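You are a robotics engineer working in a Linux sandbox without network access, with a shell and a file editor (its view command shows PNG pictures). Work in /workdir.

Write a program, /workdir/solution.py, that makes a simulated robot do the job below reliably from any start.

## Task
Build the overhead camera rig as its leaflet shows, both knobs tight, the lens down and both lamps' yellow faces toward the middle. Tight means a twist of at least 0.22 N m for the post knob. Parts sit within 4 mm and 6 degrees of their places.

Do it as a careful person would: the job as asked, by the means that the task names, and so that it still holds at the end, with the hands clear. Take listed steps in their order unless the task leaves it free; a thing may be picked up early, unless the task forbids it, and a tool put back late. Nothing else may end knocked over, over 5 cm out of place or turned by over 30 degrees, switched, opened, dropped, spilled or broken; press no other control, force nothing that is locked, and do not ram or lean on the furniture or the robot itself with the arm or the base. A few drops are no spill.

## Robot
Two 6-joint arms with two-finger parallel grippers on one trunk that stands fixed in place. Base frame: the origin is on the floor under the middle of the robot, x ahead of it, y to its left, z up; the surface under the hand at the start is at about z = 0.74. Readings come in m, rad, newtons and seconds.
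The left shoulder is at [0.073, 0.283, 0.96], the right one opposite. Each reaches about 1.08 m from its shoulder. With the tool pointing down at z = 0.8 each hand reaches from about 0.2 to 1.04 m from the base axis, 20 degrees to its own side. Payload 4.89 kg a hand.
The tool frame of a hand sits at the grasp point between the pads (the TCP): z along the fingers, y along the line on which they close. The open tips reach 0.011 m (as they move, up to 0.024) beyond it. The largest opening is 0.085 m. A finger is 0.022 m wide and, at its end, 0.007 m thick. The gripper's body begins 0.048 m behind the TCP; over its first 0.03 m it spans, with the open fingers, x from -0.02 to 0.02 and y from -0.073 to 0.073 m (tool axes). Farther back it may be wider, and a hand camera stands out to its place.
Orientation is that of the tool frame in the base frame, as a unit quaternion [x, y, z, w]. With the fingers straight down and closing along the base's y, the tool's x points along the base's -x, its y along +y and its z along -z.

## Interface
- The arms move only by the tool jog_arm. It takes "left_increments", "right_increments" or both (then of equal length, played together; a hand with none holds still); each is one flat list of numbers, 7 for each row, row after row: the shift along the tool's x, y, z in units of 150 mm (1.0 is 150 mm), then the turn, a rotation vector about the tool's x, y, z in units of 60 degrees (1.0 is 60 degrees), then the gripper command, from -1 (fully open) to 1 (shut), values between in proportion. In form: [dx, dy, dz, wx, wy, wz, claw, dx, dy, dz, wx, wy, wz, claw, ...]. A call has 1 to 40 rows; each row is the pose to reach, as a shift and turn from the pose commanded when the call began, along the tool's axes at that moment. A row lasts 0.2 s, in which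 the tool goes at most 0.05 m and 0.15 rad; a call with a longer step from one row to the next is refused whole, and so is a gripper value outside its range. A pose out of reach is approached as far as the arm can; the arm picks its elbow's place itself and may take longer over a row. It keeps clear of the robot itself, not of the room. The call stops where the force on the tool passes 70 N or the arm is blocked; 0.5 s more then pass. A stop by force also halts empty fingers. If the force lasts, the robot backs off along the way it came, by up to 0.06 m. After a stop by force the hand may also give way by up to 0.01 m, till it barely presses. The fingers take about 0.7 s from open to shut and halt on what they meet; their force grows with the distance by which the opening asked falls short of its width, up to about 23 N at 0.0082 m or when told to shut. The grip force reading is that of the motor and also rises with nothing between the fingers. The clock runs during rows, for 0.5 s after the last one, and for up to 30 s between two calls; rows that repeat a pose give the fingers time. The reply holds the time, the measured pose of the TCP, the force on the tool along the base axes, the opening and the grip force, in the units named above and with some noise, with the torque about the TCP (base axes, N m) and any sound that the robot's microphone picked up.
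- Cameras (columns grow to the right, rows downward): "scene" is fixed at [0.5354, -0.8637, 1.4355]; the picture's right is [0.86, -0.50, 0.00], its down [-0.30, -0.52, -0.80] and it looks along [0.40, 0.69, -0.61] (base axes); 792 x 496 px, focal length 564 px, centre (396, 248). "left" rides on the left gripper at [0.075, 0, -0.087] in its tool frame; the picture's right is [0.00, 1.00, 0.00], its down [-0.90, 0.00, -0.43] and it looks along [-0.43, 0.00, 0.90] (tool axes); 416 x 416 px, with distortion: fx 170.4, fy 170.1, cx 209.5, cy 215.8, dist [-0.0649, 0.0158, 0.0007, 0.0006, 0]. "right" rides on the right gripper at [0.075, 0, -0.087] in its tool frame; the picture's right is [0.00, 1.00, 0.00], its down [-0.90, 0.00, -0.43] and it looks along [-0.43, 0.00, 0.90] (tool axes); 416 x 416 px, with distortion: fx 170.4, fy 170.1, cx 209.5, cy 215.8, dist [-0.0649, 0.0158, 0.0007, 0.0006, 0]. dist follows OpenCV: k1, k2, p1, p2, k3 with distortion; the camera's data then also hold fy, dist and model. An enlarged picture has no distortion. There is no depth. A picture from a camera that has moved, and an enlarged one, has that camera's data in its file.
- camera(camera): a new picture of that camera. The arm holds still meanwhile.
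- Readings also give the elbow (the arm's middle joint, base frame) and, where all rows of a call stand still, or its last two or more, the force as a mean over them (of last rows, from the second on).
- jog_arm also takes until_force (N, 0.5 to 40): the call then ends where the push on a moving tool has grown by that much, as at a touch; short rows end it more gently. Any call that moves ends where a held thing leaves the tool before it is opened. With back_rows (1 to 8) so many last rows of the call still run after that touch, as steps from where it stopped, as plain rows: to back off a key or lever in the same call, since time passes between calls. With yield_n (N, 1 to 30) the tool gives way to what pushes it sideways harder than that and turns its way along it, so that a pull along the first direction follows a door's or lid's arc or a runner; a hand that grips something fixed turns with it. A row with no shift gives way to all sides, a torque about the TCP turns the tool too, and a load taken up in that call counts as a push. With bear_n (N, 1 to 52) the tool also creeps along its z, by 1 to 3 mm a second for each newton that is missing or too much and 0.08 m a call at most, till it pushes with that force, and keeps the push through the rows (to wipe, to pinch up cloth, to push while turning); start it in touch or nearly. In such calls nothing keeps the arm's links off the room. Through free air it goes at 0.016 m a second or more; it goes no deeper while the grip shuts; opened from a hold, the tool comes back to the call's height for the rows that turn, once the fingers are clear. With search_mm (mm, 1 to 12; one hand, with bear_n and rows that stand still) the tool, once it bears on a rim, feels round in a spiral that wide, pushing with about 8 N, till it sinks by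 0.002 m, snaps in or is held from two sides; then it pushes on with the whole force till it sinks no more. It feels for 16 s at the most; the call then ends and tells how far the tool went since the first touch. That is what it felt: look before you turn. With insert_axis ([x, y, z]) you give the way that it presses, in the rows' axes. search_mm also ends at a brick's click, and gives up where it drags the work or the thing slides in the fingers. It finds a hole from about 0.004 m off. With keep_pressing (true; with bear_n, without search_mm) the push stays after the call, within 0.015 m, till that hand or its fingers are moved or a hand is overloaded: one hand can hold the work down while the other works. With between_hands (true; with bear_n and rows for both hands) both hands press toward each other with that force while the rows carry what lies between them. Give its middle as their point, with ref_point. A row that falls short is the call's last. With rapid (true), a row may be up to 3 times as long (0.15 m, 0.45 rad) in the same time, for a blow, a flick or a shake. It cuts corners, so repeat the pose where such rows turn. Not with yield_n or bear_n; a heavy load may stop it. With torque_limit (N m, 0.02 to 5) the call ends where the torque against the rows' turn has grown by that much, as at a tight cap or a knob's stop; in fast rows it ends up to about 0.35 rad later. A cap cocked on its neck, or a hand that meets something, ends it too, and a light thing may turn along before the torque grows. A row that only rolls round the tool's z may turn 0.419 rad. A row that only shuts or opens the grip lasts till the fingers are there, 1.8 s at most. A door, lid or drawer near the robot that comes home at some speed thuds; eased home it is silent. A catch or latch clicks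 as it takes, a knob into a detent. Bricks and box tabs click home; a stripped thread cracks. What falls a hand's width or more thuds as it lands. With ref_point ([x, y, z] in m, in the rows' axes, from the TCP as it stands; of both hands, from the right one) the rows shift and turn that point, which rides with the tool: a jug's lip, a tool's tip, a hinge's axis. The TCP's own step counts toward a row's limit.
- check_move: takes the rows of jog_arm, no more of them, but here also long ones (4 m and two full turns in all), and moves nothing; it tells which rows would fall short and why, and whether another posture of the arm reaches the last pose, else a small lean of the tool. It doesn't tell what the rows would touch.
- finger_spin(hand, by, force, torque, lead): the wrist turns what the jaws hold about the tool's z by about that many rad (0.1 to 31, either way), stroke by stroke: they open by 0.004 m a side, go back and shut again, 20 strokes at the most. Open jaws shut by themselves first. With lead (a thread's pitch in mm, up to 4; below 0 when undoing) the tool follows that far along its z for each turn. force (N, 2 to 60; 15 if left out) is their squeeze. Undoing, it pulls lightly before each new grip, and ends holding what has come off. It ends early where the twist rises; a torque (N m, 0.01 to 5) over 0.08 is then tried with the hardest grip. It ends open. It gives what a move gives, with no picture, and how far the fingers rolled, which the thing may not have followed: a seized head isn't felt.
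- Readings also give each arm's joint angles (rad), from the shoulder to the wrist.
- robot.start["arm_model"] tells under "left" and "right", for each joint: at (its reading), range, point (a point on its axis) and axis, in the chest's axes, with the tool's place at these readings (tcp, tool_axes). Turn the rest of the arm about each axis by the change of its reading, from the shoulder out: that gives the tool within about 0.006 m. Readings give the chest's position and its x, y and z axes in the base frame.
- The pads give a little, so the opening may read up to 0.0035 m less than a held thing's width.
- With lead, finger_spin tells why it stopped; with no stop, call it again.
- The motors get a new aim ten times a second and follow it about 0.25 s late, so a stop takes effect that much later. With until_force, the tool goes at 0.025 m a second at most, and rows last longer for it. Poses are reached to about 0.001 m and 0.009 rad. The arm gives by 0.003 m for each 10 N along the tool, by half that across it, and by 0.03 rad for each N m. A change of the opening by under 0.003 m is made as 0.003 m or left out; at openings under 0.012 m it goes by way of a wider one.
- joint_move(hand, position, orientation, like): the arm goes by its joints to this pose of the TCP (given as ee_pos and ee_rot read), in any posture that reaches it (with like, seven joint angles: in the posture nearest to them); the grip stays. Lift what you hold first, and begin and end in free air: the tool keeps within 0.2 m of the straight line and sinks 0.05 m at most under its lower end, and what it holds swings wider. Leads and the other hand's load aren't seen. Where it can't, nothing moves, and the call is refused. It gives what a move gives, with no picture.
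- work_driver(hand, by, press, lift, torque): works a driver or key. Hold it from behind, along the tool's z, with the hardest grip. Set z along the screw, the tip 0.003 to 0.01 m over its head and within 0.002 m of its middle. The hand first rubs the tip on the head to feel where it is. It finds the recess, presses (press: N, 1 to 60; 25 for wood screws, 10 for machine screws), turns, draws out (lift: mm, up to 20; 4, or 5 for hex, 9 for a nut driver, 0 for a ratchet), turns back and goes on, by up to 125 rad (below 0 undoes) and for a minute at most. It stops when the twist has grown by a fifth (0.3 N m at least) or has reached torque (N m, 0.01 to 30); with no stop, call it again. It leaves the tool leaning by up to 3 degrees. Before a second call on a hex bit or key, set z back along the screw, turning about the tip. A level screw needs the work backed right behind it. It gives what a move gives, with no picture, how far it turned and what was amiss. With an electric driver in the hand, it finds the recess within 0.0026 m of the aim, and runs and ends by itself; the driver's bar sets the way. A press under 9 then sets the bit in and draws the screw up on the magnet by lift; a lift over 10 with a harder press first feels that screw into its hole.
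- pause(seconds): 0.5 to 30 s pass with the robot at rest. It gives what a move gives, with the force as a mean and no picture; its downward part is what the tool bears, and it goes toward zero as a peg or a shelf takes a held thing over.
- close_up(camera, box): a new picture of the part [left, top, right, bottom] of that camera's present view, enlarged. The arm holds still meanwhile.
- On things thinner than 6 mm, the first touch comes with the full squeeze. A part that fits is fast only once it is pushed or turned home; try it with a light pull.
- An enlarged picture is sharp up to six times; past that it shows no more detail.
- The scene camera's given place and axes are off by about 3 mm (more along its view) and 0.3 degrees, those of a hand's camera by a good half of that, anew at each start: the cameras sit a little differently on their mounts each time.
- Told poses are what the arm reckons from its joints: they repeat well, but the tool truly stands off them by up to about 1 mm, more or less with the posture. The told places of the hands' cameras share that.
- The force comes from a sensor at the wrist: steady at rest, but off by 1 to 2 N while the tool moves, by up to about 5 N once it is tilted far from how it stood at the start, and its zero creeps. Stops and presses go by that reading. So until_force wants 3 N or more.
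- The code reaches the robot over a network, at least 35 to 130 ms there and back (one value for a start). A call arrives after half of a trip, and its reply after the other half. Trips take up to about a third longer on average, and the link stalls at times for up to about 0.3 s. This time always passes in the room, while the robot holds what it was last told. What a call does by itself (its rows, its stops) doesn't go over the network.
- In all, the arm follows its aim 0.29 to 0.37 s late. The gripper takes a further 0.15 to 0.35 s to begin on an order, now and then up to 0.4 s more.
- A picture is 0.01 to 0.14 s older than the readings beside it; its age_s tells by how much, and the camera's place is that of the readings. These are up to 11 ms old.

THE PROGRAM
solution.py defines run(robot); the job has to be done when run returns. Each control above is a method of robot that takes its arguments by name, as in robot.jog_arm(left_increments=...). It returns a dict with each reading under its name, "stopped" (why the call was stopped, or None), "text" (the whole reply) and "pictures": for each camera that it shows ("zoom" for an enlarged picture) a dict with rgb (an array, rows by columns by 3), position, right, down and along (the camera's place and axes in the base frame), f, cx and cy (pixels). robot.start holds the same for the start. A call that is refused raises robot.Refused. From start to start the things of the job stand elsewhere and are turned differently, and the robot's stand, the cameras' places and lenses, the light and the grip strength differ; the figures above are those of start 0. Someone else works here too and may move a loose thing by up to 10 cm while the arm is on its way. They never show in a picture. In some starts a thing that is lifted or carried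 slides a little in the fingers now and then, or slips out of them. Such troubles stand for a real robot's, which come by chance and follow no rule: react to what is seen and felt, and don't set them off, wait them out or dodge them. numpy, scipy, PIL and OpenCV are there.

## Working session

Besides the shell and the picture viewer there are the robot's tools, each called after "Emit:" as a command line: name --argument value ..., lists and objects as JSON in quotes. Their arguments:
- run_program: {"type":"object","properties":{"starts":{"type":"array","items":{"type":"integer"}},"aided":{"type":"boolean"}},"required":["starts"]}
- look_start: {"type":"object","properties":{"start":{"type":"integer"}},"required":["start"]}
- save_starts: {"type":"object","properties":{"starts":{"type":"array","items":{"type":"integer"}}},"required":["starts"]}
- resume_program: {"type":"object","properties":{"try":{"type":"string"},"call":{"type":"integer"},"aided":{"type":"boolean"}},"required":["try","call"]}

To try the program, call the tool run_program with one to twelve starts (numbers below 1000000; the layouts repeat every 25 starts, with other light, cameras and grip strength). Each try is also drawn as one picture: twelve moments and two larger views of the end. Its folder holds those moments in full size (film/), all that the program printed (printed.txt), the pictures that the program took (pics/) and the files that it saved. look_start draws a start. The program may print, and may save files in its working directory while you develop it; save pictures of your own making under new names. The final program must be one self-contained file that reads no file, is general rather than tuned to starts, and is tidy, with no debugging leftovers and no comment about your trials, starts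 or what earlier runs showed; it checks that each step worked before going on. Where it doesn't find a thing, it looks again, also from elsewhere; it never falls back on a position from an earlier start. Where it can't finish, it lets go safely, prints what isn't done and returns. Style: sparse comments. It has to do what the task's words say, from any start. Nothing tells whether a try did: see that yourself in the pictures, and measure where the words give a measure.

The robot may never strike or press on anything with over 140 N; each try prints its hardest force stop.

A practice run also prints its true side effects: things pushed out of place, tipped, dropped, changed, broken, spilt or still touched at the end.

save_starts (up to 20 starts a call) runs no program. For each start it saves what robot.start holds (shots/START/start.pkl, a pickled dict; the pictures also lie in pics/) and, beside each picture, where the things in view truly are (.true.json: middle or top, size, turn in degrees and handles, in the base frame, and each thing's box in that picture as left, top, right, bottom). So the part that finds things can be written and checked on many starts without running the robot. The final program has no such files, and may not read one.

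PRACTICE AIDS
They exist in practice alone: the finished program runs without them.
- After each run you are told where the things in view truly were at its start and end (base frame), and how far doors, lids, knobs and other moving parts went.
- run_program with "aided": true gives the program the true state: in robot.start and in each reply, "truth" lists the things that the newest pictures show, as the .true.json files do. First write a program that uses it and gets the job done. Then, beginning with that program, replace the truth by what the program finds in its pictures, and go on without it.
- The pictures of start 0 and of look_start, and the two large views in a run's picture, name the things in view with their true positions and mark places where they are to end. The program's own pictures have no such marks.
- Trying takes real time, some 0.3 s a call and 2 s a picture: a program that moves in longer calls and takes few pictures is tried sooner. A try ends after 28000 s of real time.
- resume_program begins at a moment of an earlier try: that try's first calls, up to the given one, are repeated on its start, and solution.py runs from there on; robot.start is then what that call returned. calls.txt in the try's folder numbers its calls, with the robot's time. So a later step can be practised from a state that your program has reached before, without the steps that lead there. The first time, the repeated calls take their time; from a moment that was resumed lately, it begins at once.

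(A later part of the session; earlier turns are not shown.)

```bash
cd /workdir; cat src/45_detect.py src/50_arm.py
```

```text
# ---------------------------------------------------------------- finding parts by colour and outline

COLOURS = ("wood", "red", "yellow", "blue", "pale", "grey", "dark")
CELL = 4 * MM
LEVELS = np.array([4, 10, 17, 25, 35, 48, 63, 76]) * MM
AREA = np.array([[0.54, -0.76], [1.34, 0.68]])
EASIEST_FIRST = ("base", "bar", "camera", "dish", "cradle", "knob", "windscreen", "hood", "post", "lamp", "microphone")


def tones(view):
    light = np.log(view.smooth(0.8) + 8)
    return np.dstack([light[..., 0] - light[..., 1], light[..., 1] - light[..., 2], light[..., 1]])


def wood_tone(views):
    """The commonest warm hue in the pictures, with its usual brightness."""
    pixels = np.vstack([tones(view)[::4, ::4].reshape(-1, 3) for view in views])
    pixels = pixels[(pixels[:, 0] + pixels[:, 1] > 0.38) & (pixels[:, 2] > 3.8)]
    for spread in (0.2, 0.1, 0.05):
        pixels = pixels[norm(pixels[:, :2] - np.median(pixels[:, :2], axis=0)) < spread]
    return np.median(pixels, axis=0)


def colours(view):
    if view.labels is None:
        red, yellow, light = np.moveaxis(tones(view) - view.wood, 2, 0)
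        wood = (np.abs(red) < 0.08) & (np.abs(yellow) < 0.11) & (light > -0.9) & (light < 0.45)
        tests = [wood, red > 0.35, yellow > 0.3, red < -0.38, light > -0.05, light > -0.62]
        view.labels = np.select(tests, range(len(tests)), len(tests)).astype(np.uint8)
    return view.labels


def painted(labels, paint):
    return np.array([name in paint for name in COLOURS])[labels]


def gather(view, image, points):
    """Which points lie in the picture, and the image's values there."""
    uv = np.vstack([np.round(view.project(some)).astype(np.int16) for some in np.array_split(points, 1 + len(points) // 30000)])
    inside = np.flatnonzero(view.inside(uv, 0)).astype(np.int32)
    return inside, image[uv[inside, 1], uv[inside, 0]]


class Volume:
    """For cells just above the table: what each picture shows there."""

    def __init__(self, views, table):
        self.axes = [np.arange(low, high, CELL) for low, high in AREA.T]
        cells = np.stack(np.meshgrid(*self.axes, TABLE + LEVELS, indexing="ij"), axis=-1, dtype=np.float32)
        self.on_table = table.covers(cells[:, :, 0], 5 * MM)
        self.size = cells.shape[:3]
        self.views = views
        self.pixels = [gather(view, np.arange(view.size.prod(), dtype=np.int32).reshape(view.size[::-1]),
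                              cells.reshape(-1, 3)) for view in views]
        self.share = None

    def count(self, known):
        """The share of the pictures that show each colour in a cell, where no known part is in the way."""
        votes = np.zeros((len(COLOURS) + 1, np.prod(self.size)), np.uint8)
        for view, (inside, pixel) in zip(self.views, self.pixels):
            labels = np.where(view.mask(view.blinds + [part.body for part in known], 2), len(COLOURS), colours(view))
            votes[labels.ravel()[pixel], inside] += 1
        seen = votes[:-1].sum(0, np.float32)
        self.share = (votes[:-1] / np.maximum(seen, 1.5)).reshape(-1, *self.size)
        self.share[0][seen.reshape(self.size) == 0] = 0.2

    def mean(self, cube, probes, yaw, spots):
        offset = np.round(apply(flat(0, 0, 0, yaw), probes)[:, :2] / CELL).astype(int)
        i, j = (np.clip(spots[:, None, k] + offset[:, k], 0, self.size[k] - 1) for k in (0, 1))
        return cube[i, j, np.searchsorted(LEVELS, probes[:, 2] - 1e-6)].mean(1)

    def propose(self, kind, rest, most):
        """Poses at which the part's colours fill its body and the table shows round it."""
        T = kind.resting(rest)
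        reach = np.abs(apply(T, kind.shape.corners)[:, :2]).max(0) + 14 * MM
        probes = np.stack(np.meshgrid(*[np.arange(-r, r, 2 * MM) for r in reach], LEVELS, indexing="ij"), axis=-1)
        local = apply(inverse(T), probes)
        gap = kind.shape.distance(local)
        under = np.minimum.accumulate(gap[..., ::-1], axis=2)[..., ::-1]
        shuffled = np.random.default_rng(0).permutation
        outer = shuffled(probes[(under > 7 * MM) & (under < 12 * MM)])[:60]
        zones = [(sum(self.share[COLOURS.index(name)] for name in paint),
                  shuffled(probes[(gap < -1.5 * MM) & (local[..., 2] > low * MM) & (local[..., 2] < high * MM)])[:60])
                 for paint, low, high in kind.zones or [(kind.paint, 0, 200)]]
        free = np.minimum(self.share[0] * 2.5, 1)
        near = ndimage.maximum_filter(zones[0][0].max(2), 13) > 0.5
        spots = np.argwhere(near & self.on_table)
        whole = 2 * np.pi if kind.zones else np.pi
        yaws = [0.0] if kind.turns > 4 and abs(T[2, 2]) > 0.9 else np.arange(0, whole, 9 * MM / norm(reach))
        best, turn = np.zeros((2, *self.size[:2]))
        for yaw in yaws:
            at = spots[self.mean(zones[0][0], zones[0][1][:8], yaw, spots) > 0.35]
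            filled = np.prod([self.mean(*zone, yaw, at) for zone in zones], axis=0) ** (2 / len(zones))
            score = filled * self.mean(free, outer, yaw, at)
            better = score > best[tuple(at.T)]
            best[tuple(at[better].T)], turn[tuple(at[better].T)] = score[better], yaw
        tops = np.argwhere((best == ndimage.maximum_filter(best, 9)) & (best > max(0.05, 0.3 * best.max())))
        tops = tops[np.argsort(-best[tuple(tops.T)])[:most]]
        return [flat(self.axes[0][i], self.axes[1][j], TABLE, turn[i, j]) @ T for i, j in tops]


def views_of(kind, T, views, most=6):
    """The pictures that show the most of a part."""
    points = apply(T, kind.shape.balls[:, :3])
    shown = [np.mean(view.inside(view.project(points), 6) & ~view.hidden(points))
             / norm(points.mean(0) - view.eye) for view in views]
    return [views[k] for k in np.argsort(shown)[::-1][:most] if shown[k] > 0.25 * max(shown)]


def colour_match(kind, T, views, others=()):
    """How well the part's paint fills its outline and ends there, and how well its marks show (-1 to 1)."""
    fill, rim, marks = np.zeros(2), np.zeros(2), np.zeros(2)
    for view in views:
        labels = colours(view)
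        paint = painted(labels, kind.paint)
        shown = ~view.mask([*view.blinds, *others], 1)
        grow = max(1, round(1.5 * MM * view.f[0] / norm(apply(T, kind.middle) - view.eye)))
        body = [(kind.shape, T)]
        inner, outer = view.mask(body) & shown, view.mask(body, 4 * grow) & ~view.mask(body, grow) & shown
        fill += np.sum(paint[inner] + 0.5 * (~paint[inner] & (labels[inner] > 0))), inner.sum()
        rim += np.sum((labels[outer] == 0) + 0.6 * (~paint[outer] & (labels[outer] > 0))), outer.sum()
        for colour, points in kind.marks:
            points = points[~kind.shape.hides(apply(inverse(T), view.eye), points, 0.0)]
            points = apply(T, points)
            label = gather(view, labels, points[~view.hidden(points, others)])[1]
            marks += np.sum(np.where(label == COLOURS.index(colour), 1, -1)), len(label)
    return fill[0] / (fill[1] + 1), rim[0] / (rim[1] + 1), marks[0] / (marks[1] + 6)


def fit_resting(kind, T, views, others=(), span=6 * MM, flips=True, rise=0.7 * MM, tilt=1e-4):
    """Fits a part that lies on a level, either way round where that makes a difference; the better one first."""
    extent = T[:3, :3] * (kind.shape.bounds[1] - kind.middle)
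    long = extent[:2, np.argmax(norm(extent[:2].T))]
    frame = flat(*apply(T, kind.middle), np.arctan2(long[1], long[0]))
    spun = kind.turns == ROUND and abs(T[2, 2]) > 0.9
    turn = 0 if spun else np.pi / 5 if kind.turns == 5 else min(1.5 * span / norm(long), 0.5)
    sigmas = [0.02, 0.02, rise, tilt, tilt, 1e-4 if spun else 0.5]
    starts = [T]
    if flips and (kind.turns == 1 or abs(T[2, 2]) < 0.9):
        starts.append(frame @ flat(0, 0, 0, np.pi) @ inverse(frame) @ T)
    found = []
    for start in starts:
        slim = kind.name in ("post", "bar")
        fit = fit_edges(kind.shape, start, views, frame, [0 if slim else span, span, 0, 0, 0, turn], sigmas, others)
        if slim:
            along = fit.T @ inverse(start) @ frame
            fit = fit_edges(kind.shape, fit.T, views, along, [span + 25 * MM, 0, 0, 0, 0, 0], sigmas, others)
        fill, rim, marks = colour_match(kind, fit.T, views, others)
        found.append(Part(kind, fit.T, fit.score * (fit.count > 20) * fill * rim * (1 + 0.3 * marks)))
    return sorted(found, key=lambda part: -part.score)


def overlap(a, b):
    return any(other.kind.shape.distance(apply(inverse(other.T) @ one.T, one.kind.shape.balls[:, :3])).min() < -2 * MM
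               for one, other in ((a, b), (b, a)))


def detect(views, table, wanted, known, toppled=False):
    """The best matches for a list of kinds, clear of the known parts and of each other."""
    volume = Volume(views, table)
    taken, missing = [], list(wanted)
    for least in (0.4, 0.22):
        for kind in [KINDS[name] for name in EASIEST_FIRST if KINDS[name] in missing]:
            volume.count(known + taken)
            others = [part.body for part in known + taken]
            guesses = []
            for rest in kind.rests if toppled else kind.rests[:1]:
                for T in volume.propose(kind, rest, 8):
                    best = views_of(kind, T, views)
                    guesses.append((np.prod(colour_match(kind, T, best, others)[:2]), T, best))
            found = []
            for match, T, best in sorted(guesses, key=lambda guess: -guess[0])[:8]:
                sure = [part for part in found if part.score > 0.45]
                if match < 0.25 or (len(sure) >= missing.count(kind) and not toppled):
                    break
                if toppled or not any(overlap(Part(kind, T), other) for other in sure):
                    found.append(fit_resting(kind, T, best, others)[0])
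            for part in sorted(found, key=lambda part: -part.score):
                if kind in missing and part.score > least and not any(overlap(part, other) for other in known + taken):
                    taken.append(part)
                    missing.remove(kind)
    return taken


class Table:
    """The top's outline, and how far each place lies from the things on it that are no parts of the rig."""
    STEP = 10 * MM

    def __init__(self):
        axes = [np.arange(low, high, self.STEP) for low, high in AREA.T] + [TABLE + np.arange(0.005, 0.34, self.STEP)]
        self.cells = np.stack(np.meshgrid(*axes, indexing="ij"), axis=-1)
        self.gaps = np.ones(self.cells.shape[:3])
        self.front, self.back = AREA[:, 0]
        self.sides = None

    def map_outline(self, views):
        floor = self.cells[:, :, 0].reshape(-1, 3) * [1, 1, 0] + Z * TABLE
        wood, seen = np.zeros((2, len(floor)))
        for view in views:
            inside, label = gather(view, np.where(view.mask(view.blinds, 2), -1, colours(view).astype(int)), floor)
            wood[inside] += label == 0
            seen[inside] += label >= 0
        top = ndimage.binary_opening((wood > 0.7 * seen).reshape(self.cells.shape[:2]), np.ones((4, 4)))
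        corners = floor[top.ravel(), :2]
        self.sides = ConvexHull(corners).equations
        self.front, self.back = np.percentile(corners[:, 0], [0.5, 99.5]) + [-self.STEP, self.STEP]

    def covers(self, points, margin=0.0):
        return (points[..., :2] @ self.sides[:, :2].T + self.sides[:, 2]).max(-1) < self.STEP / 2 - margin

    def map_clutter(self, views, parts):
        points = self.cells.reshape(-1, 3)
        wood, other = np.zeros((2, len(points)))
        for view in views:
            masked = view.mask(view.blinds + [part.body for part in parts], 4)
            inside, label = gather(view, np.where(masked, -1, colours(view).astype(int)), points)
            wood[inside] += label == 0
            other[inside] += label > 0
        wood, other = wood.reshape(self.gaps.shape), other.reshape(self.gaps.shape)
        foot = (other[..., 0] >= 2) & (wood[..., 0] < 0.25 * other[..., 0]) & self.covers(self.cells[:, :, 0], self.STEP)
        foot = ndimage.binary_opening(foot, np.ones((2, 2)))
        solid = np.logical_and.accumulate(wood < 0.25 * other + 0.1, axis=2) & foot[..., None]
        solid[..., :4] |= ndimage.binary_dilation(foot)[..., None]
        if solid.any():
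            self.gaps = (ndimage.distance_transform_edt(~solid) - 0.7) * self.STEP

    def clutter(self, points):
        index = (points - self.cells[0, 0, 0]) / self.STEP
        return ndimage.map_coordinates(self.gaps, np.moveaxis(index, -1, 0), order=1, mode="nearest")

    def distance(self, points):
        """To the top, which may be thick, to the wall behind it and to the clutter."""
        ahead, above = self.front - points[..., 0], points[..., 2] - TABLE
        top = np.hypot(np.maximum(ahead, 0), np.maximum(above, 0)) + np.minimum(np.maximum(ahead, above), 0)
        return np.minimum(np.minimum(top, self.back - points[..., 0]), self.clutter(points))


# ---------------------------------------------------------------- driving an arm

class Trouble(Exception):
    """Something did not go as planned; a new look and a new try may mend it."""


def between(A, B, shares):
    shares = np.asarray(shares, float)[:, None]
    out = np.repeat(A[None], len(shares), axis=0)
    out[:, :3, :3] = A[:3, :3] @ rot(shares * rotvec(A[:3, :3].T @ B[:3, :3]))
    out[:, :3, 3] += shares * (B[:3, 3] - A[:3, 3])
    return out


def line(A, B, step):
    turn = norm(rotvec(A[:3, :3].T @ B[:3, :3]))
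    count = int(max(norm(B[:3, 3] - A[:3, 3]) / step, turn / min(0.13, step * 8))) + 1
    return list(between(A, B, np.arange(1, count + 1) / count))


class Link:
    """The robot's controls, with its newest readings."""

    def __init__(self, robot):
        self.robot = robot
        self.readings = robot.start

    def call(self, control, **arguments):
        try:
            reply = getattr(self.robot, control)(**arguments)
        except self.robot.Refused as refusal:
            raise Trouble(f"{control} was refused: {refusal}") from None
        if "t" in reply:
            self.readings = reply
        return reply

    def play(self, paths, **options):
        """Takes each arm through its tool poses and tells why it stopped early, if it did."""
        origins = {arm: arm.T for arm in paths}
        for first in range(0, len(next(iter(paths.values()))), 40):
            rows = {}
            for arm, path in paths.items():
                part = np.array(path[first:first + 40])
                steps = untwist(inverse(origins[arm]) @ part) / np.repeat([0.15, np.pi / 3], 3)
                rows[arm.name + "_increments"] = np.c_[steps, np.full(len(part), arm.claw)].ravel().tolist()
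                origins[arm] = part[-1]
            stopped = self.call("jog_arm", **rows, **options)["stopped"]
            if stopped:
                return stopped
        return None


class Arm:
    def __init__(self, link, name):
        self.link, self.name = link, name
        self.side = 1 if name == "left" else -1
        self.bias = np.eye(4)
        self.lens = View(link.readings["pictures"][name], name)
        self.mount = self.told_mount = inverse(self.T) @ self.lens.told
        self.wood = None
        self.claw = -1.0
        self.shut = False
        self.load = None
        self.held = self.gripped = None
        self.grip_width = self.clearest = 0.0

    def reading(self, what):
        return np.array(self.link.readings[f"{self.name}_{what}"], float)

    @property
    def reckoned(self):
        return pose(Rotation.from_quat(self.reading("ee_rot")).as_matrix(), self.reading("ee_pos"))

    @property
    def T(self):
        return self.reckoned @ self.bias

    @property
    def joints(self):
        return solve_joints(self.side, self.T)[0]

    @property
    def width(self):
        return float(self.reading("grip_width"))

    @property
    def force(self):
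        return self.reading("ft_force")

    @property
    def holds(self):
        return self.width > 0.4 * self.grip_width

    @property
    def balls(self):
        """Balls in the tool's frame that cover the gripper and its load."""
        balls = hand_balls(round(self.width / MM))
        if self.load is None:
            return balls
        own = self.load.kind.shape.balls
        return np.vstack([balls, np.c_[apply(self.held, own[:, :3]), own[:, 3]]])

    def play(self, path, **options):
        return self.link.play({self: path}, **options)

    def glide(self, T, step=0.015, hold=2, **options):
        return self.play(line(self.T, T, step) + [T] * hold, **options)

    def jaws(self, width):
        self.claw, self.shut = float(np.clip(1 - 2 * width / OPEN, -1, 1)), False
        self.play([self.T])
        self.play([self.T] * 2)

    def grip(self, width=0.0):
        self.jaws(width)
        self.shut = True

    def pinches(self, shape, T):
        """Whether both pads would touch a shape at that pose."""
        half, end = self.width / 2 / MM, tip(self.width) / MM
        pads = [patch((-8, 0, 8), [k * half], end - np.arange(0, 36, 4)) for k in (-1, 1)]
        return all(shape.distance(apply(inverse(T) @ self.T, pad)).min() < 2.5 * MM for pad in pads)

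    def settle(self, goal, point=(0, 0, 0)):
        """Trims the pose, in the steps that the arm can make, so that a point of the tool's frame comes right."""
        for _ in range(4):
            error = inverse(self.T) @ goal
            turn = rotvec(error[:3, :3])
            turn[np.abs(turn) < 0.0048] = 0
            shift = apply(error, point) - rot(turn) @ point
            shift[np.abs(shift) < 0.65 * MM] = 0
            if not (turn.any() or shift.any()):
                return
            self.glide(self.T @ pose(rot(turn), shift), step=0.008)

    def picture(self, box):
        reply = self.link.call("close_up", camera=self.name, box=[int(v) for v in box])
        view = View(reply["pictures"]["zoom"], self.name)
        view.tool = view.told @ inverse(self.told_mount)
        self.bias = inverse(self.reckoned) @ view.tool
        view.T = view.tool @ self.mount
        view.blinds = [(hand_shape(round(self.width / MM)), view.tool)]
        view.wood = self.wood
        return view

    def sees(self, tool, points, bodies):
        """Which of the points the camera would show with the tool at that pose."""
        self.lens.T = tool @ self.mount
        hidden = self.lens.hidden(points, [(hand_shape(round(self.width / MM)), tool), *bodies])
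        return self.lens.inside(self.lens.project(points), 8) & ~hidden

    def look(self, points, margin=10):
        """An enlarged picture of those of the points that the camera sees."""
        self.lens.T = self.T @ self.mount
        uv = self.lens.project(points)
        uv = uv[self.lens.inside(uv) & ((points - self.lens.eye) @ self.lens.T[:3, 2] > 0.02)]
        if not len(uv):
            raise Trouble("the place is out of the camera's view")
        size = np.clip(np.ptp(uv, axis=0).max() + 2 * margin, 72, self.lens.size.min() - 4)
        corner = np.clip((uv.min(0) + uv.max(0) - size) / 2, 2, self.lens.size - 2 - size)
        return self.picture([*corner, *(corner + size)])

    def calibrate(self):
        """Finds where the camera truly sits, from how it sees the open pads."""
        pads = pad_edges(round(self.width / MM, 1))
        view = self.look(apply(self.T, pads.points), margin=16)
        view.T, view.blinds = view.told, []
        fit = fit_edges(pads, self.T, [view], self.T, [7 * MM] * 3 + [0] * 3, [4 * MM] * 3 + [0.001] * 3)
        if fit.score > 0.45:
            self.mount = inverse(fit.T) @ view.told
```

```bash
cd /workdir; cat src/55_plan.py src/60_layout.py
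```

```text
# ---------------------------------------------------------------- free ways and grips

FAR = 0.06
BACK = 0.045
SLACKS = (0.024, 0.014, 0.008)


def arm_balls(side, q, balls):
    T, links = forward(side, q)
    return np.concatenate([apply(T, balls[:, :3]), links], axis=-2), np.r_[balls[:, 3], LINK_RADII]


def gap_to_parts(centres, radii, parts):
    points = centres.reshape(-1, 3)
    room = np.broadcast_to(radii + FAR, centres.shape[:-1]).flatten()
    for part in parts:
        shape = part.kind.shape
        near = np.flatnonzero(norm(points - part.middle) < room + norm(shape.bounds[1] - part.kind.middle))
        room[near] = np.minimum(room[near], shape.distance(apply(inverse(part.T), points[near])))
    return (room.reshape(centres.shape[:-1]) - radii).min(-1)


def gap_to_table(centres, radii, table):
    return (table.distance(centres) - radii).min(-1)


def gap_to_balls(centres, radii, others, other_radii):
    large, other_large = radii > 0.013, other_radii > 0.013
    apart = norm(centres[..., large, None, :] - others[..., None, other_large, :])
    return (apart - radii[large, None] - other_radii[other_large]).min((-1, -2))


class Space:
    """The room round an arm with its load."""

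    def __init__(self, arm, table, parts, other):
        self.side, self.balls, self.table, self.parts = arm.side, arm.balls, table, parts
        self.other = arm_balls(other.side, other.joints, other.balls)
        self.ceiling = TABLE + (0.095 if arm.load is None else 0.0)
        self.margins = (0.025, 0.01) if arm.load is None else (0.04, 0.022, 0.01)

    def gaps(self, q):
        centres, radii = arm_balls(self.side, q, self.balls)
        return np.stack([gap_to_parts(centres, radii, self.parts), gap_to_table(centres, radii, self.table),
                         gap_to_balls(centres, radii, *self.other) - 0.02,
                         (centres[..., 2] - radii).min(-1) - self.ceiling + 0.02], axis=-1)

    def allows(self, tools, margin):
        q, spare = solve_joints(self.side, tools)
        return (spare > 0) & (self.gaps(q)[..., :3].min(-1) > margin)


class Router:
    """A way through free air, in straight stretches of the joints."""

    def __init__(self, space, start, goal):
        self.side, self.balls, self.gaps, self.margins = space.side, space.balls, space.gaps, space.margins
        self.tools = np.array([start, goal])
        self.ends, spare = solve_joints(self.side, self.tools)
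        self.end_gaps = self.gaps(self.ends)
        if spare[1] < -6 * MM or self.end_gaps[1, :3].min() < -MM:
            raise Trouble("the hand has no room where it is to go")

    def clear(self, q, margin):
        away = norm(forward(self.side, q)[0][:, None, :3, 3] - self.tools[:, :3, 3])
        needed = (self.end_gaps - 1.5 * MM + away[..., None] * [0.15, 0.15, 0.15, 0.4]).min(1)
        return np.all(self.gaps(q) >= np.minimum(needed, margin), axis=-1)

    def stretch(self, a, b, step):
        centres = arm_balls(self.side, np.linspace(a, b, 5), self.balls)[0]
        return np.linspace(a, b, int(norm(np.diff(centres, axis=0)).max(1).sum() / step) + 2)

    def stations(self):
        tools = []
        for share, turn in itertools.product((0, 0.5, 1), repeat=2):
            T = forward(self.side, self.ends[0] + turn * (self.ends[1] - self.ends[0]))[0]
            T[:3, 3] = self.tools[0, :3, 3] + share * (self.tools[1, :3, 3] - self.tools[0, :3, 3])
            inward = unit((shoulder(self.side) - T[:3, 3]) * [1, 1, 0])
            tools += [shifted(T, Z * rise + inward * back)
                      for rise in (0.0, 0.03, 0.07, 0.12, 0.19, 0.27) for back in (0, 0.06, 0.14, 0.24)]
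        tools = np.array(tools)
        chance = np.random.default_rng(0)
        tools = np.concatenate([tools, shifted(tools, chance.normal(0, 0.06, (len(tools), 3)))])
        q, spare = solve_joints(self.side, tools)
        return q[(spare > 0) & (tools[:, 0, 3] > 0.36)]

    def corners(self, margin):
        if self.clear(self.stretch(*self.ends, 0.008), margin).all():
            return self.ends
        stations = self.stations()
        nodes = np.vstack([self.ends, stations[self.clear(stations, margin)]])
        places = np.c_[forward(self.side, nodes)[0][:, :3, 3], 0.1 * nodes[:, 3:]]
        lengths = norm(places[:, None] - places) + 0.05
        checked = set()
        for _ in range(400):
            before = dijkstra(lengths, indices=1, return_predecessors=True)[1]
            if before[0] < 0:
                break
            way = [0]
            while way[-1] != 1:
                way.append(before[way[-1]])
            for i, j in zip(way, way[1:]):
                if (i, j) not in checked and not self.clear(self.stretch(nodes[i], nodes[j], 0.012), margin).all():
                    near = np.outer(*(np.exp(-norm(places - places[k]) / 0.07) for k in (i, j)))
                    lengths += 0.25 * (near + near.T) * (lengths > 0)
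                    lengths[i, j] = lengths[j, i] = 0
                    break
                checked.add((i, j))
            else:
                return nodes[way]
        return None

    def rows(self):
        """Tool poses for the way, closer together where it is narrow."""
        corners = next((way for way in map(self.corners, self.margins) if way is not None), None)
        if corners is None:
            raise Trouble("there is no free way")
        rows = []
        for a, b in zip(corners, corners[1:]):
            q = self.stretch(a, b, 0.003)
            tools = forward(self.side, q)[0]
            moves = untwist(inverse(tools[:-1]) @ tools[1:])
            room = ndimage.minimum_filter1d(self.gaps(q)[1:, :3].min(1), 11)
            pace = np.clip(0.008 + 0.6 * room, 0.008, 0.042)
            time = np.cumsum(np.maximum(norm(moves[:, :3]) / pace, norm(moves[:, 3:]) / (pace * 3)) + 1e-9)
            at = np.interp(np.linspace(0, time[-1], int(time[-1]) + 2)[1:], np.r_[0, time], np.linspace(0, 1, len(q)))
            rows += [*forward(self.side, a + at[:, None] * (b - a))[0], tools[-1], tools[-1]]
        return rows


@dataclass
class Grips:
    poses: np.ndarray
    widths: np.ndarray
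    costs: np.ndarray


def make_grips(shape, pinches):
    found = []
    for pinch in pinches:
        axis = np.array(pinch.axis, float)
        down = unit(axis * axis[2] - Z)
        balls = hand_balls(round(pinch.width))
        body = balls[balls[:, 3] > 0.01]
        for flip, angle, reach in itertools.product((1, -1), range(0, 360, 10), pinch.reaches):
            z = rot(axis * angle * DEG) @ down
            G = pose(np.stack([np.cross(flip * axis, z), flip * axis, z], axis=1),
                     np.array(pinch.point) * MM - z * (tip(pinch.width * MM) - reach * MM))
            if (shape.distance(apply(G, body[:, :3])) - body[:, 3]).min() > 2 * MM:
                found.append((G, pinch.width * MM, pinch.cost + 0.03 * (pinch.reaches[0] - reach)))
    return Grips(*map(np.array, zip(*found)))


@lru_cache
def grips_of(kind):
    return make_grips(kind.shape, kind.pinches)


def backed(T, by=BACK):
    return shifted(T, -by * T[..., :3, 2])


@dataclass
class Access:
    """For each grip on a part at some place: the cost of having the tool there, its pose and its opening."""
    costs: np.ndarray
    tools: np.ndarray
    openings: np.ndarray


def tool_access(side, tools, widths, rise, table, parts, supports=(), lenience=0.0):
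    """Costs and openings for tool poses that are come to along the fingers and left upward, or the reverse."""
    stops = np.stack([tools, backed(tools, BACK / 2), backed(tools), shifted(tools, Z * rise / 2), shifted(tools, Z * rise)], 1)
    q, spare = solve_joints(side, stops)
    costs, openings = np.full(len(tools), np.inf), np.zeros(len(tools))
    others = [part for part in parts if part not in supports]
    possible = (spare.min(1) > -3 * lenience) & (tools[:, 2, 2] < 0.1) & (np.ptp(q[..., 5], axis=1) < 1)
    for width in np.unique(widths):
        chosen = np.flatnonzero(possible & (widths == width))
        shut = arm_balls(side, q[chosen], hand_balls(round(width / MM)))
        low = np.minimum(gap_to_table(*shut, table), gap_to_parts(*shut, supports)).min(1, initial=1)
        body = (shut[0][..., shut[1] > 0.01, :], shut[1][shut[1] > 0.01])
        narrow = np.minimum(gap_to_parts(*shut, others), gap_to_table(*body, table) - 4 * MM).min(1, initial=1)
        keep = np.minimum(low - 1.4 * MM, narrow - 2.5 * MM) > -lenience
        chosen, narrow = chosen[keep], narrow[keep]
        for slack in SLACKS:
            opening = min(OPEN, width + slack)
            wide = arm_balls(side, q[chosen, :3], hand_balls(round(opening / MM)))
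            low = np.minimum(gap_to_table(*wide, table), gap_to_parts(*wide, supports)).min(1, initial=1)
            room = np.minimum(narrow, gap_to_parts(*wide, others).min(1, initial=1))
            cost = 80 * (np.maximum(0.012 - room, 0) + 0.4 * (SLACKS[0] - slack)) ** 1.2
            cost = np.where(np.minimum(low - 1.4 * MM, room - 2.5 * MM) > -lenience, cost, np.inf)
            better = cost < costs[chosen]
            costs[chosen[better]], openings[chosen[better]] = cost[better], opening
    lean = np.arccos(np.clip(-tools[:, 2, 2], -1, 1))
    strain = 15 * np.maximum(0.02 - spare.min(1), 0) + 0.04 * np.abs(q[:, 0, 5]) + 0.3 * q[:, 0, 4] ** 2
    return costs + 0.5 * lean ** 2 + strain, openings


def access(side, kind, T, rise, table, parts, supports=(), allowed=None):
    grips = grips_of(kind)
    chosen = np.arange(len(grips.costs)) if allowed is None else np.flatnonzero(allowed)
    tools = T @ kind.symmetries[:, None] @ grips.poses[chosen]
    costs, openings = (values.reshape(tools.shape[:2]) for values in tool_access(
        side, tools.reshape(-1, 4, 4), np.tile(grips.widths[chosen], kind.turns), rise, table, parts, supports))
    best = costs.argmin(0), np.arange(len(chosen))
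    out = Access(np.full(len(grips.costs), np.inf), np.zeros_like(grips.poses), np.zeros(len(grips.costs)))
    out.costs[chosen], out.tools[chosen], out.openings[chosen] = costs[best], tools[best], openings[best]
    return out


@dataclass
class Carry:
    """One arm takes a part with the tool at one pose and lets go of it at another."""
    cost: float
    side: int
    width: float
    take: np.ndarray
    take_opening: float
    put: np.ndarray


def best_carry(side, kind, take, put):
    grips = grips_of(kind)
    costs = grips.costs + take.costs + put.costs
    k = costs.argmin()
    return Carry(costs[k], side, grips.widths[k], take.tools[k], take.openings[k], put.tools[k])


# ---------------------------------------------------------------- the leaflet, and where things are to go

LIFT = 0.03
HOVER = 0.014


@dataclass(eq=False)
class Seat:
    kind: Kind
    on: "Seat"
    T: np.ndarray
    part: Part = None
    studs: tuple = ()

    def nominal(self, base):
        return base if self.on is None else self.on.nominal(base) @ self.T

    @property
    def rise(self):
        return self.kind.depth * MM + HOVER


def leaflet():
    """The seats in the order of the steps. On the base, x points to the right and y to the back."""
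    def seat(name, on, x, y, z, yaw=0):
        seats.append(Seat(KINDS[name], on, flat(x * MM, y * MM, z * MM, yaw * DEG)))
        return seats[-1]

    seats = []
    base = seat("base", None, 0, 0, 0)
    seat("dish", base, 0, 20, 12)
    lamps = [seat("lamp", base, side * 105, -35, 12, -side * 90) for side in (-1, 1)]
    for lamp in lamps:
        seat("hood", lamp, 0, 0, 52)
    posts = [seat("post", base, side * 150, 20, 12) for side in (-1, 1)]
    bar = seat("bar", base, 0, 20, 182)
    bar.studs = posts
    for post in posts:
        seat("knob", post, 0, 0, 180)
    seat("camera", seat("cradle", bar, 0, 0, 10), 0, 0, -14)
    seat("windscreen", seat("microphone", bar, 100, 0, 10), 0, 0, 40)
    return seats


SOCKETS = np.array([[-150, 20, 28], [150, 20, 28]]) * MM
SIDES = (1, -1)


def shoulder_distance(points):
    return np.min([norm((points - shoulder(side))[..., :2]) for side in SIDES], axis=0)


def is_upright(tools):
    return tools[..., 2, 2] < -0.999


class Layout:
    """What stands where, and plans that follow from that."""

    def __init__(self):
        self.table = Table()
        self.parts = []
        self.seats = leaflet()

    @property
    def base(self):
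        return self.seats[0].part

    @property
    def rig(self):
        return [seat.part for seat in self.seats if seat.part]

    @property
    def loose(self):
        return [part for part in self.parts if part not in self.rig]

    @property
    def missing(self):
        return [kind for kind in KINDS.values() for _ in range(kind.count - sum(p.kind is kind for p in self.parts))]

    def besides(self, part):
        return [other for other in self.parts if other is not part]

    def forget(self, part):
        self.parts = self.besides(part)

    def move(self, part, T):
        """Gives a part a new pose, and with it all that is mounted on it."""
        for seat in self.seats:
            if seat.part and seat.on and seat.on.part is part:
                self.move(seat.part, T @ inverse(part.T) @ seat.part.T)
        part.T = trued(T)

    def at_step(self, seat, base, part):
        """The rig and the other loose parts as they will stand when it is this seat's turn."""
        earlier = self.seats[:self.seats.index(seat)]
        gone = [kind for kind in KINDS.values() if all(s in earlier for s in self.seats if s.kind is kind)]
        rig = [Part(s.kind, s.nominal(base)) for s in earlier]
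        return rig, [other for other in self.loose if other is not part and other.kind not in gone]

    def takes(self, part, T, parts, allowed=None):
        return {side: access(side, part.kind, T, LIFT, self.table, parts,
                             allowed=None if allowed is None else np.isfinite(allowed[side].costs)) for side in SIDES}

    def puts(self, seat, base, rig, loose):
        supports = [part for part in rig if part.kind is seat.on.kind]
        allowed = is_upright(grips_of(seat.kind).poses) if seat.kind.name == "knob" else None
        return {side: access(side, seat.kind, seat.nominal(base), seat.rise, self.table, rig + loose, supports, allowed)
                for side in SIDES}

    @staticmethod
    def carry(kind, takes, puts):
        return min((best_carry(side, kind, takes[side], puts[side]) for side in SIDES), key=lambda carry: carry.cost)

    def direct(self, part, seat, base):
        rig, loose = self.at_step(seat, base, part)
        puts = self.puts(seat, base, rig, loose)
        return self.carry(part.kind, self.takes(part, part.T, rig + loose, puts), puts)

    def order_twins(self):
        """Of two like seats, the one farther from the parts comes first, so that the other is not in the way."""
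        def rank(seat):
            places = [part.middle for part in self.parts if part.kind is seat.kind]
            return list(KINDS).index(seat.kind.name), -norm(seat.nominal(self.base.T)[:3, 3] - np.mean(places, axis=0))
        self.seats = sorted(self.seats, key=rank)

    def pairing(self, kind):
        """The open seats of a kind, each with the loose part that suits it best and the direct carry."""
        seats = [seat for seat in self.seats if seat.kind is kind and not seat.part]
        parts = [part for part in self.loose if part.kind is kind]
        carries = {(seat, part): self.direct(part, seat, self.base.T) for seat in seats for part in parts}
        order = min(itertools.permutations(parts), key=lambda order: sum(min(carries[pair].cost, 4) for pair in zip(seats, order)))
        return [(seat, part, carries[seat, part]) for seat, part in zip(seats, order)]

    def shut_in(self, part, seat):
        """Whether the rig will be in the way of the hand that fetches a part when its turn comes."""
        if part.middle[0] > self.base.middle[0] and self.direct(part, seat, self.base.T).cost > 2:
            return True
        takes = self.takes(part, part.T, sum(self.at_step(seat, self.base.T, part), []))
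        return min((take.costs + grips_of(part.kind).costs).min() for take in takes.values()) > 1.5

    def free_places(self, part, goal, parts, rest):
        """Poses on the table with room round them, the handiest first."""
        kind = part.kind
        spots = np.array(list(itertools.product(np.arange(0.63, 1.0, 0.015), np.arange(-0.62, 0.5, 0.02))))
        turns = kind.turns if abs(rot(rest)[2, 2]) > 0.9 else 1
        yaws = [0.0] if turns > 4 else np.arange(0, 2 * np.pi / turns, np.pi / 6)
        turned = twist(np.outer(yaws, [0, 0, 0, 0, 0, 1])) @ kind.resting(rest)
        places = shifted(np.tile(turned, (len(spots), 1, 1)), np.repeat(np.c_[spots, np.full(len(spots), TABLE)], len(yaws), 0))
        balls = kind.shape.balls[::1 + len(kind.shape.balls) // 50]
        centres = apply(places, np.vstack([balls[:, :3], kind.shape.corners[:4]]))
        radii = np.r_[balls[:, 3], np.zeros(4)]
        middles = apply(places, kind.middle[None])[:, 0]
        keep = self.table.covers(centres, 8 * MM).all(1) & (shoulder_distance(middles) < 0.9)
        places, centres, middles = places[keep], centres[keep], middles[keep]
        room = np.minimum(gap_to_parts(centres, radii, parts), self.table.clutter(centres).min(1) - 0.02)
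        costs = 25 * np.maximum(0.05 - room, 0) + 0.7 * norm(middles - part.middle) + 0.7 * norm(middles - goal[:3, 3])
        costs += 5 * np.maximum(0.67 - middles[:, 0], 0) + 5 * np.maximum(shoulder_distance(middles) - 0.8, 0)
        costs[room < 0.014] = np.inf
        while len(costs) and np.isfinite(costs.min()):
            k = costs.argmin()
            yield costs[k], places[k]
            alike = np.sum(places[:, :3, :3] * places[k, :3, :3], axis=(1, 2)) > 2.9
            costs[(norm(middles - middles[k]) < 0.05) & alike] = np.inf
            costs += 0.15 * alike + 0.15 * (norm(middles - middles[k]) < 0.05)

    def staging(self, part, seat, base, keep_out=()):
        """The cheapest way to set a part down where it is not in the way and can later go to its seat."""
        rig, loose = self.at_step(seat, base, part)
        now = self.besides(part)
        takes, puts = self.takes(part, part.T, now), self.puts(seat, base, rig, loose)
        best = np.inf, None, None
        places = self.free_places(part, seat.nominal(base), [*now, *keep_out, *rig[:1]], part.kind.rests[0])
        for tried, (cost, place) in enumerate(itertools.islice(places, 60)):
            if best[0] < 1 + 0.15 * tried:
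                break
            first = self.carry(part.kind, takes, self.takes(part, place, now, takes))
            if cost + first.cost < best[0]:
                cost += first.cost + self.carry(part.kind, self.takes(part, place, rig + loose, puts), puts).cost
                best = min(best, (cost, first, place), key=lambda option: option[0])
        return best

    def base_way(self):
        """Poses through which to slide the base so that its knobs come within reach, and what lies in that way."""
        start = pulled = self.base.T
        along = start[:3, 0] * -np.sign(start[0, 0])
        while shoulder_distance(apply(pulled, SOCKETS)).max() > 0.985 and abs(along[0]) > 0.5:
            pulled = shifted(pulled, 0.02 * along)
        yaws = [turn + tilt * DEG for turn in (np.pi / 2, -np.pi / 2) for tilt in (-6, 0, 6)
                if abs(wrap(turn - yaw_of(start))) < 2.1]
        goals = np.array([start] + [flat(x, y, start[2, 3], yaw) for x in np.arange(0.74, 0.88, 0.01)
                                    for y in np.arange(-0.16, 0.13, 0.01) for yaw in yaws])
        knobs = apply(goals, SOCKETS)
        goals = goals[(shoulder_distance(knobs).max(1) < 0.857) & (shoulder_distance(knobs.mean(1)) < 0.88)]
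        outline = np.c_[rectangle(170, 70, 6) * MM]
        options = []
        for goal in goals:
            way = np.concatenate([between(start, pulled, np.linspace(0, 1, 4)), between(pulled, goal, np.linspace(0, 1, 9))])
            corners = apply(way, outline)
            if self.table.covers(corners, 5 * MM).all() and self.table.clutter(corners).min() > 0.012:
                travel = norm(corners[-1] - corners[0]).max()
                gaps = [self.gap_to_way(part, way) for part in self.loose] if travel > MM else []
                blockers = [part for part, gap in zip(self.loose, gaps) if gap < 0.014]
                tight = sum(30 * (0.03 - gap) for gap in gaps if 0.014 <= gap < 0.03)
                options.append((len(blockers) + 4 * travel + tight, pulled, goal, way, blockers))
        if not options:
            raise Trouble("the base cannot be brought within reach")
        return min(options, key=lambda option: option[0])[1:]

    def gap_to_way(self, part, way):
        balls = part.kind.shape.balls
        local = np.abs(apply(inverse(way), apply(part.T, balls[:, :3]))[..., :2])
        gaps = (norm(np.maximum(local - [0.17, 0.07], 0)) - balls[:, 3]).min(1)
        return min(gaps[-1] - (6 * MM if part.kind.name == "bar" else 0), gaps.min() + 6 * MM)

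    def socket_grips(self, side, socket, way):
        """Tool poses along the way, and what each grip costs up to each of its poses."""
        grips = make_grips(self.base.kind.shape, [Pinch(SOCKETS[socket] / MM, axis, 30.8, (9, 5)) for axis in (X, Y)])
        tools = way[:, None] @ grips.poses
        costs, openings = (values.reshape(tools.shape[:2]) for values in tool_access(
            side, tools.reshape(-1, 4, 4), np.tile(grips.widths, len(way)), 0.0, self.table, self.besides(self.base)))
        roll = solve_joints(side, tools)[0][..., 5]
        costs[1:][np.abs(np.diff(roll, axis=0)) > 1] = np.inf
        return tools, np.maximum.accumulate(costs + grips.costs, axis=0), openings

    def drag(self, goal, hands):
        """For the longest stretch toward the goal that one hold allows: each side's tool poses and openings."""
        way = between(self.base.T, goal, np.linspace(0, 1, 7))
        grips = {key: self.socket_grips(*key, way) for key in itertools.product(SIDES, (0, 1))}
        teams = [((1, 0), (-1, 1)), ((1, 1), (-1, 0))] if hands == 2 else [(key,) for key in grips]
        for last in range(len(way) - 1, 0, -1):
            options = []
            for team in teams:
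                for choice in itertools.product(*[np.argsort(grips[key][1][last])[:8] for key in team]):
                    cost = sum(grips[key][1][last, k] for key, k in zip(team, choice))
                    options.append((cost, {key[0]: (grips[key][0][:last + 1, k], grips[key][2][:last + 1, k])
                                           for key, k in zip(team, choice)}))
            for cost, holds in sorted(options, key=lambda option: option[0]):
                if not np.isfinite(cost):
                    break
                bodies = [arm_balls(side, solve_joints(side, np.concatenate([tools, backed(tools)]))[0], hand_balls(60))
                          for side, (tools, _) in holds.items()]
                if hands == 1 or gap_to_balls(*bodies[0], *bodies[1]).min() > 0.03:
                    return way[:last + 1], holds
        raise Trouble("the base cannot be taken by its sockets")
```

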